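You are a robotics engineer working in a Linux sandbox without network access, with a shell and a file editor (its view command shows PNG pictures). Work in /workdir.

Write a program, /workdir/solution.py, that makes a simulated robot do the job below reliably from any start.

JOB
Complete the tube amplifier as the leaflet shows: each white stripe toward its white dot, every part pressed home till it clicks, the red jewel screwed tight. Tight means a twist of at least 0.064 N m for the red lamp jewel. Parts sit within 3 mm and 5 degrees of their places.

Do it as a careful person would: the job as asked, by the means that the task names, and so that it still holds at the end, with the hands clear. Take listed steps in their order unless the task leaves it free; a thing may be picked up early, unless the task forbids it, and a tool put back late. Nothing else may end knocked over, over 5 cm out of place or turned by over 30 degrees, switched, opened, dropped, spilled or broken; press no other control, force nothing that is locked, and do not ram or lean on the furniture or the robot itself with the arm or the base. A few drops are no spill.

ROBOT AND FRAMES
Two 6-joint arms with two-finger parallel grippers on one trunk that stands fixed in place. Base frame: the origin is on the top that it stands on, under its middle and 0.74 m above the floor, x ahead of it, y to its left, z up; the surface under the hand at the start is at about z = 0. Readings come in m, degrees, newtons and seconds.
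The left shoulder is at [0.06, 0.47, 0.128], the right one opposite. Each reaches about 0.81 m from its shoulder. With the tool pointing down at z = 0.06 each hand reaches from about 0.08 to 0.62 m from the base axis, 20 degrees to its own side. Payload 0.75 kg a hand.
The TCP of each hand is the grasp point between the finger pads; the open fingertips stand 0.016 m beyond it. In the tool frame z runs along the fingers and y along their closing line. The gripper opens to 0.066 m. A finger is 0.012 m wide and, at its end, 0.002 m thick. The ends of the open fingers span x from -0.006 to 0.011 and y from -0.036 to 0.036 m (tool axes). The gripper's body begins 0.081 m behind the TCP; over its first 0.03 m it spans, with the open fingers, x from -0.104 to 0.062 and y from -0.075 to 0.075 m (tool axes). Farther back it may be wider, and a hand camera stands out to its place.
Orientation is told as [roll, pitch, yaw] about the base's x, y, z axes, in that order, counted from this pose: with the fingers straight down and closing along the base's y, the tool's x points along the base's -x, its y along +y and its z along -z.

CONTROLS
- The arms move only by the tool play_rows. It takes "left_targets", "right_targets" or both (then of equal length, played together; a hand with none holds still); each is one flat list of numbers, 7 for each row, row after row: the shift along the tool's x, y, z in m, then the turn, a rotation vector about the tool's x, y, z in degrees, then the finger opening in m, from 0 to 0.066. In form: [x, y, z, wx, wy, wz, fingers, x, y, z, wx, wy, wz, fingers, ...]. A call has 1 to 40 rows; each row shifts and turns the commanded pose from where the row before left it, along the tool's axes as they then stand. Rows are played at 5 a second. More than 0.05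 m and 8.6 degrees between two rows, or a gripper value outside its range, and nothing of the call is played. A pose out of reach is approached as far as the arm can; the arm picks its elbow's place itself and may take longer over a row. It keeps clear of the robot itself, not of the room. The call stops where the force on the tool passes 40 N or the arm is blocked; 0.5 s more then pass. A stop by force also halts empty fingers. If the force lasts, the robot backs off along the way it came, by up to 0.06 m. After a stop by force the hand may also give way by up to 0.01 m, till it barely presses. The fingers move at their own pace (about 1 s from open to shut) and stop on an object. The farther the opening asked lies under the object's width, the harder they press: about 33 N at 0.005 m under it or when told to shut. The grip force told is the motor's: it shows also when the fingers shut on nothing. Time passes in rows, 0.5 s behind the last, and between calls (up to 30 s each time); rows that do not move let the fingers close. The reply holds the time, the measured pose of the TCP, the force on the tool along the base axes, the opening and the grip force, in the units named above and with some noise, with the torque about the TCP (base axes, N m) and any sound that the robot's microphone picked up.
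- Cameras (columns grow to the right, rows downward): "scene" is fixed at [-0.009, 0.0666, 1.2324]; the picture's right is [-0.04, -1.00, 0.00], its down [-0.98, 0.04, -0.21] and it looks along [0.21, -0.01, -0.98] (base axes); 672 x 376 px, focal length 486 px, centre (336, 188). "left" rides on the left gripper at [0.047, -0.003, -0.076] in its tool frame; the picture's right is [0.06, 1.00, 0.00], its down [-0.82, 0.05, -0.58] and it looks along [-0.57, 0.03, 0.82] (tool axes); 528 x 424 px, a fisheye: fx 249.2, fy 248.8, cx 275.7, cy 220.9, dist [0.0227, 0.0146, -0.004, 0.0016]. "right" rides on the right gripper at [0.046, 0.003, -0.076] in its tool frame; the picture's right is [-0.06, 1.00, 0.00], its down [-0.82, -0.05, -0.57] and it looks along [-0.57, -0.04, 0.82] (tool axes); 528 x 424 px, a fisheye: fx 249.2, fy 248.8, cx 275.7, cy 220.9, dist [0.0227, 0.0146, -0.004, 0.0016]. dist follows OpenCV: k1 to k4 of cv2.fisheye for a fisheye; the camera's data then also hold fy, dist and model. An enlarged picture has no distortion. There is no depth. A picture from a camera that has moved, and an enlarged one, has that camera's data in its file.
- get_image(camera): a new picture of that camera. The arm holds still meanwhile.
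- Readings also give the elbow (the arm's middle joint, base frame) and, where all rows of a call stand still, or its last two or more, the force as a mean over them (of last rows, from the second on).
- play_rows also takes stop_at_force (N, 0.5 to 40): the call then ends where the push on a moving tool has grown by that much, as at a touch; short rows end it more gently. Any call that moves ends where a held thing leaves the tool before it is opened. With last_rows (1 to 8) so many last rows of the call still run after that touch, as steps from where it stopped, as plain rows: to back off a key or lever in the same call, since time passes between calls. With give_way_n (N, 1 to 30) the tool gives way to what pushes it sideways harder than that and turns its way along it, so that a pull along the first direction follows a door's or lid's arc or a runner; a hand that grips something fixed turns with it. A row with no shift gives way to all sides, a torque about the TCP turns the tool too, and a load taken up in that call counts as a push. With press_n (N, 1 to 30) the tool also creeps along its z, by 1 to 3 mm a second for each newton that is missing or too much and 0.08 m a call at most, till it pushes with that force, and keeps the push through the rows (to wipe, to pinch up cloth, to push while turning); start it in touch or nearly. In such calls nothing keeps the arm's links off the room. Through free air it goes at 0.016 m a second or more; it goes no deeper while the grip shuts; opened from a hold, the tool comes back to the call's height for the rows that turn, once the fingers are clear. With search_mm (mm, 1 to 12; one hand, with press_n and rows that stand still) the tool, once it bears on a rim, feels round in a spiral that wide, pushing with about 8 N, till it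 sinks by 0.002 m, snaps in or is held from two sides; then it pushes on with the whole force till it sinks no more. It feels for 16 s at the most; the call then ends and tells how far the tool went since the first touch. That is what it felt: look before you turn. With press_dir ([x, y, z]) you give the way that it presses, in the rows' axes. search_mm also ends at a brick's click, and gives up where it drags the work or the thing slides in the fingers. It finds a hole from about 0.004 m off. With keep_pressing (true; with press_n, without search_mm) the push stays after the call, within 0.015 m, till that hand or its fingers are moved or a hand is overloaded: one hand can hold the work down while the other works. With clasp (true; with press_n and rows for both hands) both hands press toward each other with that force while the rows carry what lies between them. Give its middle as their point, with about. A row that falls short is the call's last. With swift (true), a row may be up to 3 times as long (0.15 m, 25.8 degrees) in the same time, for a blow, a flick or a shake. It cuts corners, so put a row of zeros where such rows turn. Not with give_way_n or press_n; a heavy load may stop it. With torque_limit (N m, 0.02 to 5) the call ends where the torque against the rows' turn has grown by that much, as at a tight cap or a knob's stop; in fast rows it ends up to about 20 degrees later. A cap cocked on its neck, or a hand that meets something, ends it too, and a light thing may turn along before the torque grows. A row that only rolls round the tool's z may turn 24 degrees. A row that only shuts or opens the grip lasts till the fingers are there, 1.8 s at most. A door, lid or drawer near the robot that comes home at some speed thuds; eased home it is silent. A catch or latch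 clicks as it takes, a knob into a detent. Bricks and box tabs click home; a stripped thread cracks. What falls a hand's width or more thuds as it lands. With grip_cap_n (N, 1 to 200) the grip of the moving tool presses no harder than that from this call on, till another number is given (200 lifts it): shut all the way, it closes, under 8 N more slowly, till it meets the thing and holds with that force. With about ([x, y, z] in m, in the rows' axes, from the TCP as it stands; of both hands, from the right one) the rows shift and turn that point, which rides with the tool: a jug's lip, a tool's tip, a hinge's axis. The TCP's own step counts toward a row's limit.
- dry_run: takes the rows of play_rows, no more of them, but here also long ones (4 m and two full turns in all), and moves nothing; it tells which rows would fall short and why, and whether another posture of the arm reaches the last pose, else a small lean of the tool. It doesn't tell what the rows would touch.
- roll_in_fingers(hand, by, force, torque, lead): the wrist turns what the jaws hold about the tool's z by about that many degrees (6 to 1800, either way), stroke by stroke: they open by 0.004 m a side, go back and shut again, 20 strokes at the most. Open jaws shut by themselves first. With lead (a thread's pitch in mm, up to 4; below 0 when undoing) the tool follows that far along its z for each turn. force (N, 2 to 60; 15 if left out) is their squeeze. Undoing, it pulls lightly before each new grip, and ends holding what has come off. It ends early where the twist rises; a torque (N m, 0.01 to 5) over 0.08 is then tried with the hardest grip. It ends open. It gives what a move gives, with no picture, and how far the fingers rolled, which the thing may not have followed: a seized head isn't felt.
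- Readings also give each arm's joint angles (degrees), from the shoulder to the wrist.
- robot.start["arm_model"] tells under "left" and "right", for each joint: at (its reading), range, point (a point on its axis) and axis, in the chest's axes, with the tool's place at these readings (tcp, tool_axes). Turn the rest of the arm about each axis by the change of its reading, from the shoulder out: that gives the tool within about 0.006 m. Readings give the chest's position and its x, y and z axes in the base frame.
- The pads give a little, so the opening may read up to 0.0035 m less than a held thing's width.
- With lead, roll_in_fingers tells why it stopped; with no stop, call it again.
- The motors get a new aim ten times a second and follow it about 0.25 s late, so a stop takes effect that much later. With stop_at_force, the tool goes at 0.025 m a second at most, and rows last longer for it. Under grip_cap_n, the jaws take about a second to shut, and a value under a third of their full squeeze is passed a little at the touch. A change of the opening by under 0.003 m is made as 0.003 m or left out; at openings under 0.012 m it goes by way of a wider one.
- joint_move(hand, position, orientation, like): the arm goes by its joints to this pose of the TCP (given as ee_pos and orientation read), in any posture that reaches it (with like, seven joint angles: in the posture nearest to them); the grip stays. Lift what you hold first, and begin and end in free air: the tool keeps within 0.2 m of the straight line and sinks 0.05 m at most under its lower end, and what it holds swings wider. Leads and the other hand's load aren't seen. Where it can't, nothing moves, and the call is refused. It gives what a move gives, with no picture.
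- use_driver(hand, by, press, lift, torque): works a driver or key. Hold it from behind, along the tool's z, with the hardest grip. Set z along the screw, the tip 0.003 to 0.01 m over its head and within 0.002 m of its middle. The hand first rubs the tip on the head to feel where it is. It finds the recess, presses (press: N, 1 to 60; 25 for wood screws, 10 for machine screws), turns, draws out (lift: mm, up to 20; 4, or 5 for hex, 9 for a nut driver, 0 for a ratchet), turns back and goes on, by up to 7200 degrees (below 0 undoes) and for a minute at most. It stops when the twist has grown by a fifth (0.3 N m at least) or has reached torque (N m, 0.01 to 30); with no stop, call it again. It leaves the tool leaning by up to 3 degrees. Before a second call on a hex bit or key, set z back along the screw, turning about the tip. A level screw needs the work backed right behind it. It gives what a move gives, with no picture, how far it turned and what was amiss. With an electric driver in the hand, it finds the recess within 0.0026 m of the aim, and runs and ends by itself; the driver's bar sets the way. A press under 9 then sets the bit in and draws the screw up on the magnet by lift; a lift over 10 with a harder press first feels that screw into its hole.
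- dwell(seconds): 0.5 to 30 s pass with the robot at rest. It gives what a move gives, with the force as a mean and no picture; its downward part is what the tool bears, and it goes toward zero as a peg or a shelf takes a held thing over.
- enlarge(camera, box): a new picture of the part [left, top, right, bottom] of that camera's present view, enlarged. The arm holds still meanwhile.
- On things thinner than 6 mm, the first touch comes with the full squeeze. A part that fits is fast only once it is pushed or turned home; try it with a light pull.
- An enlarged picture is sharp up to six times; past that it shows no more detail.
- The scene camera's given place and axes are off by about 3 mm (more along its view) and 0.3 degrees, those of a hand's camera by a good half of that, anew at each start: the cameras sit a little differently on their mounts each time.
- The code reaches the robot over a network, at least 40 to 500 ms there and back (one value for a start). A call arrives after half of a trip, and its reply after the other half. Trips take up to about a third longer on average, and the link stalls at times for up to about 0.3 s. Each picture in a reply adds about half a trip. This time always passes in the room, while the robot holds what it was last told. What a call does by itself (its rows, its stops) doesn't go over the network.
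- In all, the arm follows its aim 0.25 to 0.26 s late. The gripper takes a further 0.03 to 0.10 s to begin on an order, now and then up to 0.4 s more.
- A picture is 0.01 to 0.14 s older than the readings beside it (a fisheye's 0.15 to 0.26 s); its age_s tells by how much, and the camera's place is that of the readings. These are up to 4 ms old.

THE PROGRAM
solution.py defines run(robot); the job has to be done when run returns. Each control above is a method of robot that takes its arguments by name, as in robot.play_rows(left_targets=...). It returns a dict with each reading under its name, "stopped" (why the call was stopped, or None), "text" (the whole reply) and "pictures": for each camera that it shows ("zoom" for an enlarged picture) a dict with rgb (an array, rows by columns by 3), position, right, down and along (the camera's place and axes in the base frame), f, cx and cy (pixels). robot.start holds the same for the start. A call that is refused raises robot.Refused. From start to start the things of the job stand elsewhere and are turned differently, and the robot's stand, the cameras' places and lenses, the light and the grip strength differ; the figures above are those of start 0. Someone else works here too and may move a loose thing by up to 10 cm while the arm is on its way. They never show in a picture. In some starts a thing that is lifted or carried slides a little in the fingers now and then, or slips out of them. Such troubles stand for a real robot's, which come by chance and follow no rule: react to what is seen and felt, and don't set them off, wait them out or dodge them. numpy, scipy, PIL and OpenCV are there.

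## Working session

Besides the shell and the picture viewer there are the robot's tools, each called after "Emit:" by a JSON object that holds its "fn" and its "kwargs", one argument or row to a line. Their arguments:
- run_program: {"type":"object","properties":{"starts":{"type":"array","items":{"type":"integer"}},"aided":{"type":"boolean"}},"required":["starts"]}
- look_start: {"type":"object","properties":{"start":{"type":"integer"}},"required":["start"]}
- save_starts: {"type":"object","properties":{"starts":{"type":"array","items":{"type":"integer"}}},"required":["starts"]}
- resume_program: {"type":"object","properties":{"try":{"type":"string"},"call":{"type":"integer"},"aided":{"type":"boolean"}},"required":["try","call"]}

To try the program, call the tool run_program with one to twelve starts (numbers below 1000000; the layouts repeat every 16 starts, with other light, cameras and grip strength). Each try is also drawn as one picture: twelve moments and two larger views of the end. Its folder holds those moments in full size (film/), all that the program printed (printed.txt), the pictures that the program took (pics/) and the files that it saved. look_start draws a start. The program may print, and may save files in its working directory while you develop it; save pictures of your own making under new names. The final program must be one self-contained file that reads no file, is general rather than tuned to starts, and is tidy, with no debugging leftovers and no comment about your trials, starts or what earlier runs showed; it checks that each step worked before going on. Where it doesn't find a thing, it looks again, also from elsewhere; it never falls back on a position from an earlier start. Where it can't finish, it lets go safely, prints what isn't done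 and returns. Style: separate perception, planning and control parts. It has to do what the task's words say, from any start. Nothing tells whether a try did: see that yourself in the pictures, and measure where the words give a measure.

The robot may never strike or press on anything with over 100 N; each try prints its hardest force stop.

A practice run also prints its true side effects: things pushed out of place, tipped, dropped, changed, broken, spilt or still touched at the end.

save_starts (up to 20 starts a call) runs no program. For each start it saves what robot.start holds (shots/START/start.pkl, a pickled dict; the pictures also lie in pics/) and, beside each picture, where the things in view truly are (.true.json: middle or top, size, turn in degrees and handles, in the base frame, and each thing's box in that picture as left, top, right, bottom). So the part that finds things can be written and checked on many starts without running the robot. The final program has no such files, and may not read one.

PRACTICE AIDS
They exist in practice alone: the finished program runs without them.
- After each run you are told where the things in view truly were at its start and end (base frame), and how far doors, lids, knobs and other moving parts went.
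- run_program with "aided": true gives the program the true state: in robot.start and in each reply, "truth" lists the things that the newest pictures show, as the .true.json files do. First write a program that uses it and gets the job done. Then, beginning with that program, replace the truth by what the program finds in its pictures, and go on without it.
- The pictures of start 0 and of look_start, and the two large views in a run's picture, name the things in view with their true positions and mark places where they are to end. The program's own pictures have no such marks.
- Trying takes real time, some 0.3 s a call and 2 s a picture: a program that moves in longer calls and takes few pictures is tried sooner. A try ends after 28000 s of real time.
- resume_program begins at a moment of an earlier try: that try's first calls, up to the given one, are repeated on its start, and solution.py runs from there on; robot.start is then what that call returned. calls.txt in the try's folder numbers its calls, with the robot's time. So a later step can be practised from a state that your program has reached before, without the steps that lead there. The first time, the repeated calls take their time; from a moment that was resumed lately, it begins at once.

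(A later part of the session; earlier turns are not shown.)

```bash
cd /workdir && for d in runs/042_start* runs/043_start*; do echo "== $d"; cat $d/printed.txt; done; ls runs/043_start203
```

```text
== runs/042_start190
blue capacitor 1: the blue capacitor does not sit right
pointer knob 1: the pointer knob is not where it was seen
The amplifier is complete.
== runs/042_start191
pointer knob 1: the fingers did not get round the pointer knob
The amplifier is complete.
== runs/042_start192
black power tube 3: the black power tube does not sit right
The amplifier is complete.
== runs/042_start193
The amplifier is complete.
== runs/042_start194
The amplifier is complete.
== runs/042_start195
The amplifier is complete.
== runs/042_start196
black power tube 3: the right arm was stopped: stopped in row 1 (left hand): the held thing left the tool; the commanded pose is now the measured one
black power tube 3: the black power tube slipped out of the fingers
The amplifier is complete.
== runs/043_start197
brown rectifier: the brown rectifier slipped out of the fingers
The amplifier is complete.
== runs/043_start198
blue capacitor 1: the blue capacitor is not where it was seen
black power tube 3: the black power tube does not sit right
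black power tube 3: the black power tube does not sit right
black power tube 3: the black power tube is not where it was seen
The amplifier is complete.
== runs/043_start199
black power tube 4: the black power tube does not sit right
tube shield 1: the fingers did not get round the tube shield
tube shield 2: the tube shield is not where it was seen
pointer knob 2: the pointer knob is not where it was seen
The amplifier is complete.
== runs/043_start200
The amplifier is complete.
== runs/043_start201
The amplifier is complete.
== runs/043_start202
brown rectifier: the brown rectifier is not where it was seen
The amplifier is complete.
== runs/043_start203
The amplifier is complete.
calls.txt
film
film.png
pics
printed.txt
solution.py
```

```bash
cd /workdir && grep -n "torque_limit\|TIGHT\|0.064" solution.py | head -20; grep -n "^def \|^class \|^# ---\|^# ===" solution.py | head -150
```

```text
339:JEWEL_TWIST = 0.064
2769:        reply = arm.follow(arm.kin.joints_for(poses[1:]), free=False, torque_limit=2 * JEWEL_TWIST)
27:class Failed(Exception):
31:# ======================================================================================
33:# ======================================================================================
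41:def rot_about(axis, angle):
54:def rot(vector):
58:def rot_vector(matrix):
62:def turned(rotation, vector):
66:def frame(rotation=np.eye(3), position=(0, 0, 0)):
73:def place(pose):
77:def axes(pose):
81:def pointing(pose):
85:def inverse(pose):
90:def transform(pose, points):
98:def shifted(pose, shift):
102:def backed_off(pose, distance):
106:def nudged(pose, step, about):
112:def length(vector):
116:def dot(a, b):
120:def unit(vector):
124:def angle_between(a, b):
128:def axes_from(z_axis, x_hint):
135:def pose_gap(a, b):
141:def straight_line(start, end, step, turn_step=rad(6)):
149:def level_directions(angles):
153:def circle(centre, radius, count):
159:def grid(*values):
164:class Solid:
208:def hidden(solids, points, eye, margin=0.0):
215:# ======================================================================================
217:# ======================================================================================
233:def transformer(right, left, top):
238:def stubs(places, radius, top):
252:def within(area, points):
256:def ground_height(points):
261:class Kind:
310:class Seat:
323:def seats(kind, places, above_deck, entry, deep=3.5, play=1.8, push=34):
342:# ======================================================================================
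344:# ======================================================================================
355:class Kinematics:
475:# ======================================================================================
477:# ======================================================================================
489:def hand_solids(opening):
496:def box_balls(box, radius):
505:def hand_balls(opening):
516:def part_balls(kind, pose):
522:def rod(start, end, radius):
527:def arm_solids(kin, joints, opening):
533:def stand_solids(kins):
542:def gap_to_solids(centres, radii, solids, enough=0.03):
560:def gap_to_link(centres, radii, start, end, radius):
566:def arm_gaps(kin, joints, balls, solids):
580:# ======================================================================================
582:# ======================================================================================
587:def sample(image, pixels):
596:def picture_pose(picture):
601:class View:
683:def peak_offsets(strength, offsets, reach):
692:# ======================================================================================
694:# ======================================================================================
696:def chassis_marks():
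711:def search_chassis(view, reach, turns):
735:def fit_chassis(view, pose, spread):
760:def find_chassis(view, reach, turns, count, spread):
766:# ======================================================================================
768:# ======================================================================================
770:def spread_along(line, spacing):
781:def edge_samples(kind, spacing):
789:def dome_samples(kind, spacing):
799:def part_edges(kind, pose, eye, spacing=2 * MM):
823:def edge_profiles(kind, pose, views, offsets, drift=np.zeros(3)):
841:def doubt(rotation, turns, shifts):
850:def fit_part(kind, pose, views, reach=4 * MM, doubts=ANY_POSE):
880:def as_seen_in(view, kind, pose):
886:def edge_score(kind, pose, views):
906:def surface_colour(kind, pose, stretch, view):
918:def tint_score(kind, pose, views, rough=False):
931:def end_for_end(kind, pose):
935:def slid_into_place(kind, pose, views, reach):
947:def shape_score(kind, pose, views):
956:def fit_score(kind, pose, views):
961:def surprise(kind, pose, expected, doubts):
968:def best_fit(kind, poses, views, reach, doubts=ANY_POSE, score=fit_score):
980:def line_tones(kind, pose, line, view):
993:def stripe_on_dark(kind, pose, view):
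1001:def stripe_on_glass(kind, pose, view):
1015:def stripe_evidence(kind, pose, views):
1024:def find_stripe(kind, pose, view):
1033:# ======================================================================================
1035:# ======================================================================================
1044:class Part:
1106:def cell_places(low, shape, height):
1110:def edges_laid_flat(view):
1129:class EdgeMap:
1176:def resting_poses(kind):
1183:def come_to_rest(part, views):
1198:def views_of(point, views, count=4):
1204:def rough_guesses(views, kinds, area):
1221:def best_parts(parts, wanted, least_score, doubted):
1231:def find_parts(views, wanted, known, area=TABLE_AREA, doubted=()):
1252:# ======================================================================================
1254:# ======================================================================================
1256:def stereo_points(first, second):
1280:def filled_voxels(first, second):
1288:def body_round(points):
1307:def find_obstacles(votes, known):
1321:# ======================================================================================
1323:# ======================================================================================
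1339:class Scene:
1371:class Move:
1379:def joint_distance(a, b):
1384:def cheapest(costs, surcharge, chunk=60):
1398:def crowding(gaps, least, ample):
1403:def strain(kin, poses):
1408:def grasps(heights, tilts, depths):
1417:def grasp_tilt(grip):
1422:def open_for(kind, spare=0.014):
1426:def astride(kind):
1431:def random_turns(rng, count):
1435:class Planner:
1770:def hands_gap(kind, meetings):
1779:def links_gap(kin, poses, other_kin, other_poses):
1789:def solids_between(solids, points, eye):
1795:def shortest_route(nodes, passable):
1816:# ======================================================================================
1818:# ======================================================================================
1827:class Lost(Failed):
1835:def sounds_in(reply):
1840:def cut_short(reply):
1844:class Arm:
2089:# ======================================================================================
2091:# ======================================================================================
2093:class Cell:
2139:# ======================================================================================
2141:# ======================================================================================
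2156:def calibration_poses(kin):
2163:def survey_poses(kin, swing):
2172:def area_round(point, reach):
2176:def centred_in_fingers(kind, grip):
2183:class Observer:
2344:# ======================================================================================
2346:# ======================================================================================
2352:class Assembler:
2774:def run(robot):
```

```bash
cd /workdir && sed -n 2715,2787p solution.py; for d in runs/042_start* runs/043_start*; do echo "== $d $(grep -c torque_limit $d/calls.txt)"; done; grep torque_limit runs/043_start203/calls.txt | tail -5 | cut -c1-400; tail -3 runs/043_start203/calls.txt | cut -c1-300
```

```text
            raise Failed(f"the {seat.kind.name} did not click home")

    def check(self, arm, seat):
        """See that the part that was just let go stands in its seat, with its stripe toward the dot."""
        part, leeway = self.scene.seated[seat], 3 * MM if self.clicked() else min(seat.deep, 9 * MM)
        for _ in range(2):
            score = self.observer.measure_at_rest(part, arm)
            if not part.stripe_seen:
                part.roll_to(seat.pose)
            shift, turn = pose_gap(part.pose, seat.pose)
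            if score > 0.25 and shift < leeway and turn < rad(6 if seat.kind is JEWEL else 4):
                return
        self.unseat(seat)
        raise Failed(f"the {part.kind.name} does not sit right")

    # ---- screwing

    def screw_tight(self, seat):
        """Turn the jewel stroke by stroke till it is down and stands up to the twist several times running."""
        plan = self.planner.stroke(seat)
        if plan is None:
            raise Failed("there is no room to turn the jewel")
        (arm, poses), opening = plan, open_for(seat.kind, 0.01)
        self.cell.make_way(arm, *poses)
        arm.set_fingers(opening)
        self.cell.travel(arm, backed_off(poses[0], 0.03))
        arm.limit_grip(SCREWING_GRIP)
        try:
            stalls = 0
            for _ in range(STROKES):
                stalls = stalls + 1 if self.stroke(arm, seat, poses, opening) else 0
                if stalls == STALLS:
                    break
        finally:
            arm.set_fingers(opening)
            arm.limit_grip(FULL_GRIP)
            arm.glide(backed_off(arm.pose(), 0.045), 0.008, free=False)
        jewel = self.scene.seated[seat]
        jewel.pose = seat.pose
        self.watch(arm, jewel)
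        self.observer.measure_at_rest(jewel, arm)
        if stalls < STALLS or place(jewel.pose)[2] > place(seat.pose)[2] + 1.5 * MM:
            raise Failed("the jewel is not tight yet")

    @staticmethod
    def stroke(arm, seat, poses, opening):
        """Grip, turn and let go. Tells whether the twist stopped the turn."""
        if arm.adrift:
            arm.anchor()
        arm.glide(poses[0], 0.008, free=False)
        arm.settle(poses[0], 1.5 * MM, 2)
        arm.set_fingers(0.0)
        if not arm.grips(seat.kind):
            raise Failed(f"the fingers did not get round the {seat.kind.name}")
        reply = arm.follow(arm.kin.joints_for(poses[1:]), free=False, torque_limit=2 * JEWEL_TWIST)
        arm.set_fingers(opening)
        return "torque" in (reply["stopped"] or "")


def run(robot):
    cell = Cell(robot)
    observer = Observer(cell)
    assembler = Assembler(cell, observer)
    try:
        for arm in cell.arms:
            observer.calibrate(arm)
        observer.first_survey()
        assembler.assemble()
    except (Failed, robot.Refused) as error:
        print(error)
    assembler.clear_hands()
    missing = [seat.name for seat in assembler.left_to_do()]
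    print("Not done: " + ", ".join(missing) if missing else "The amplifier is complete.")
== runs/042_start190 0
== runs/042_start191 0
== runs/042_start192 0
== runs/042_start193 0
== runs/042_start194 0
== runs/042_start195 0
== runs/042_start196 0
== runs/043_start197 0
== runs/043_start198 0
== runs/043_start199 0
== runs/043_start200 0
== runs/043_start201 0
== runs/043_start202 0
== runs/043_start203 0
1511 2237.9 s play_rows
1512 2238.9 s joint_move
1513 2242.1 s play_rows
```

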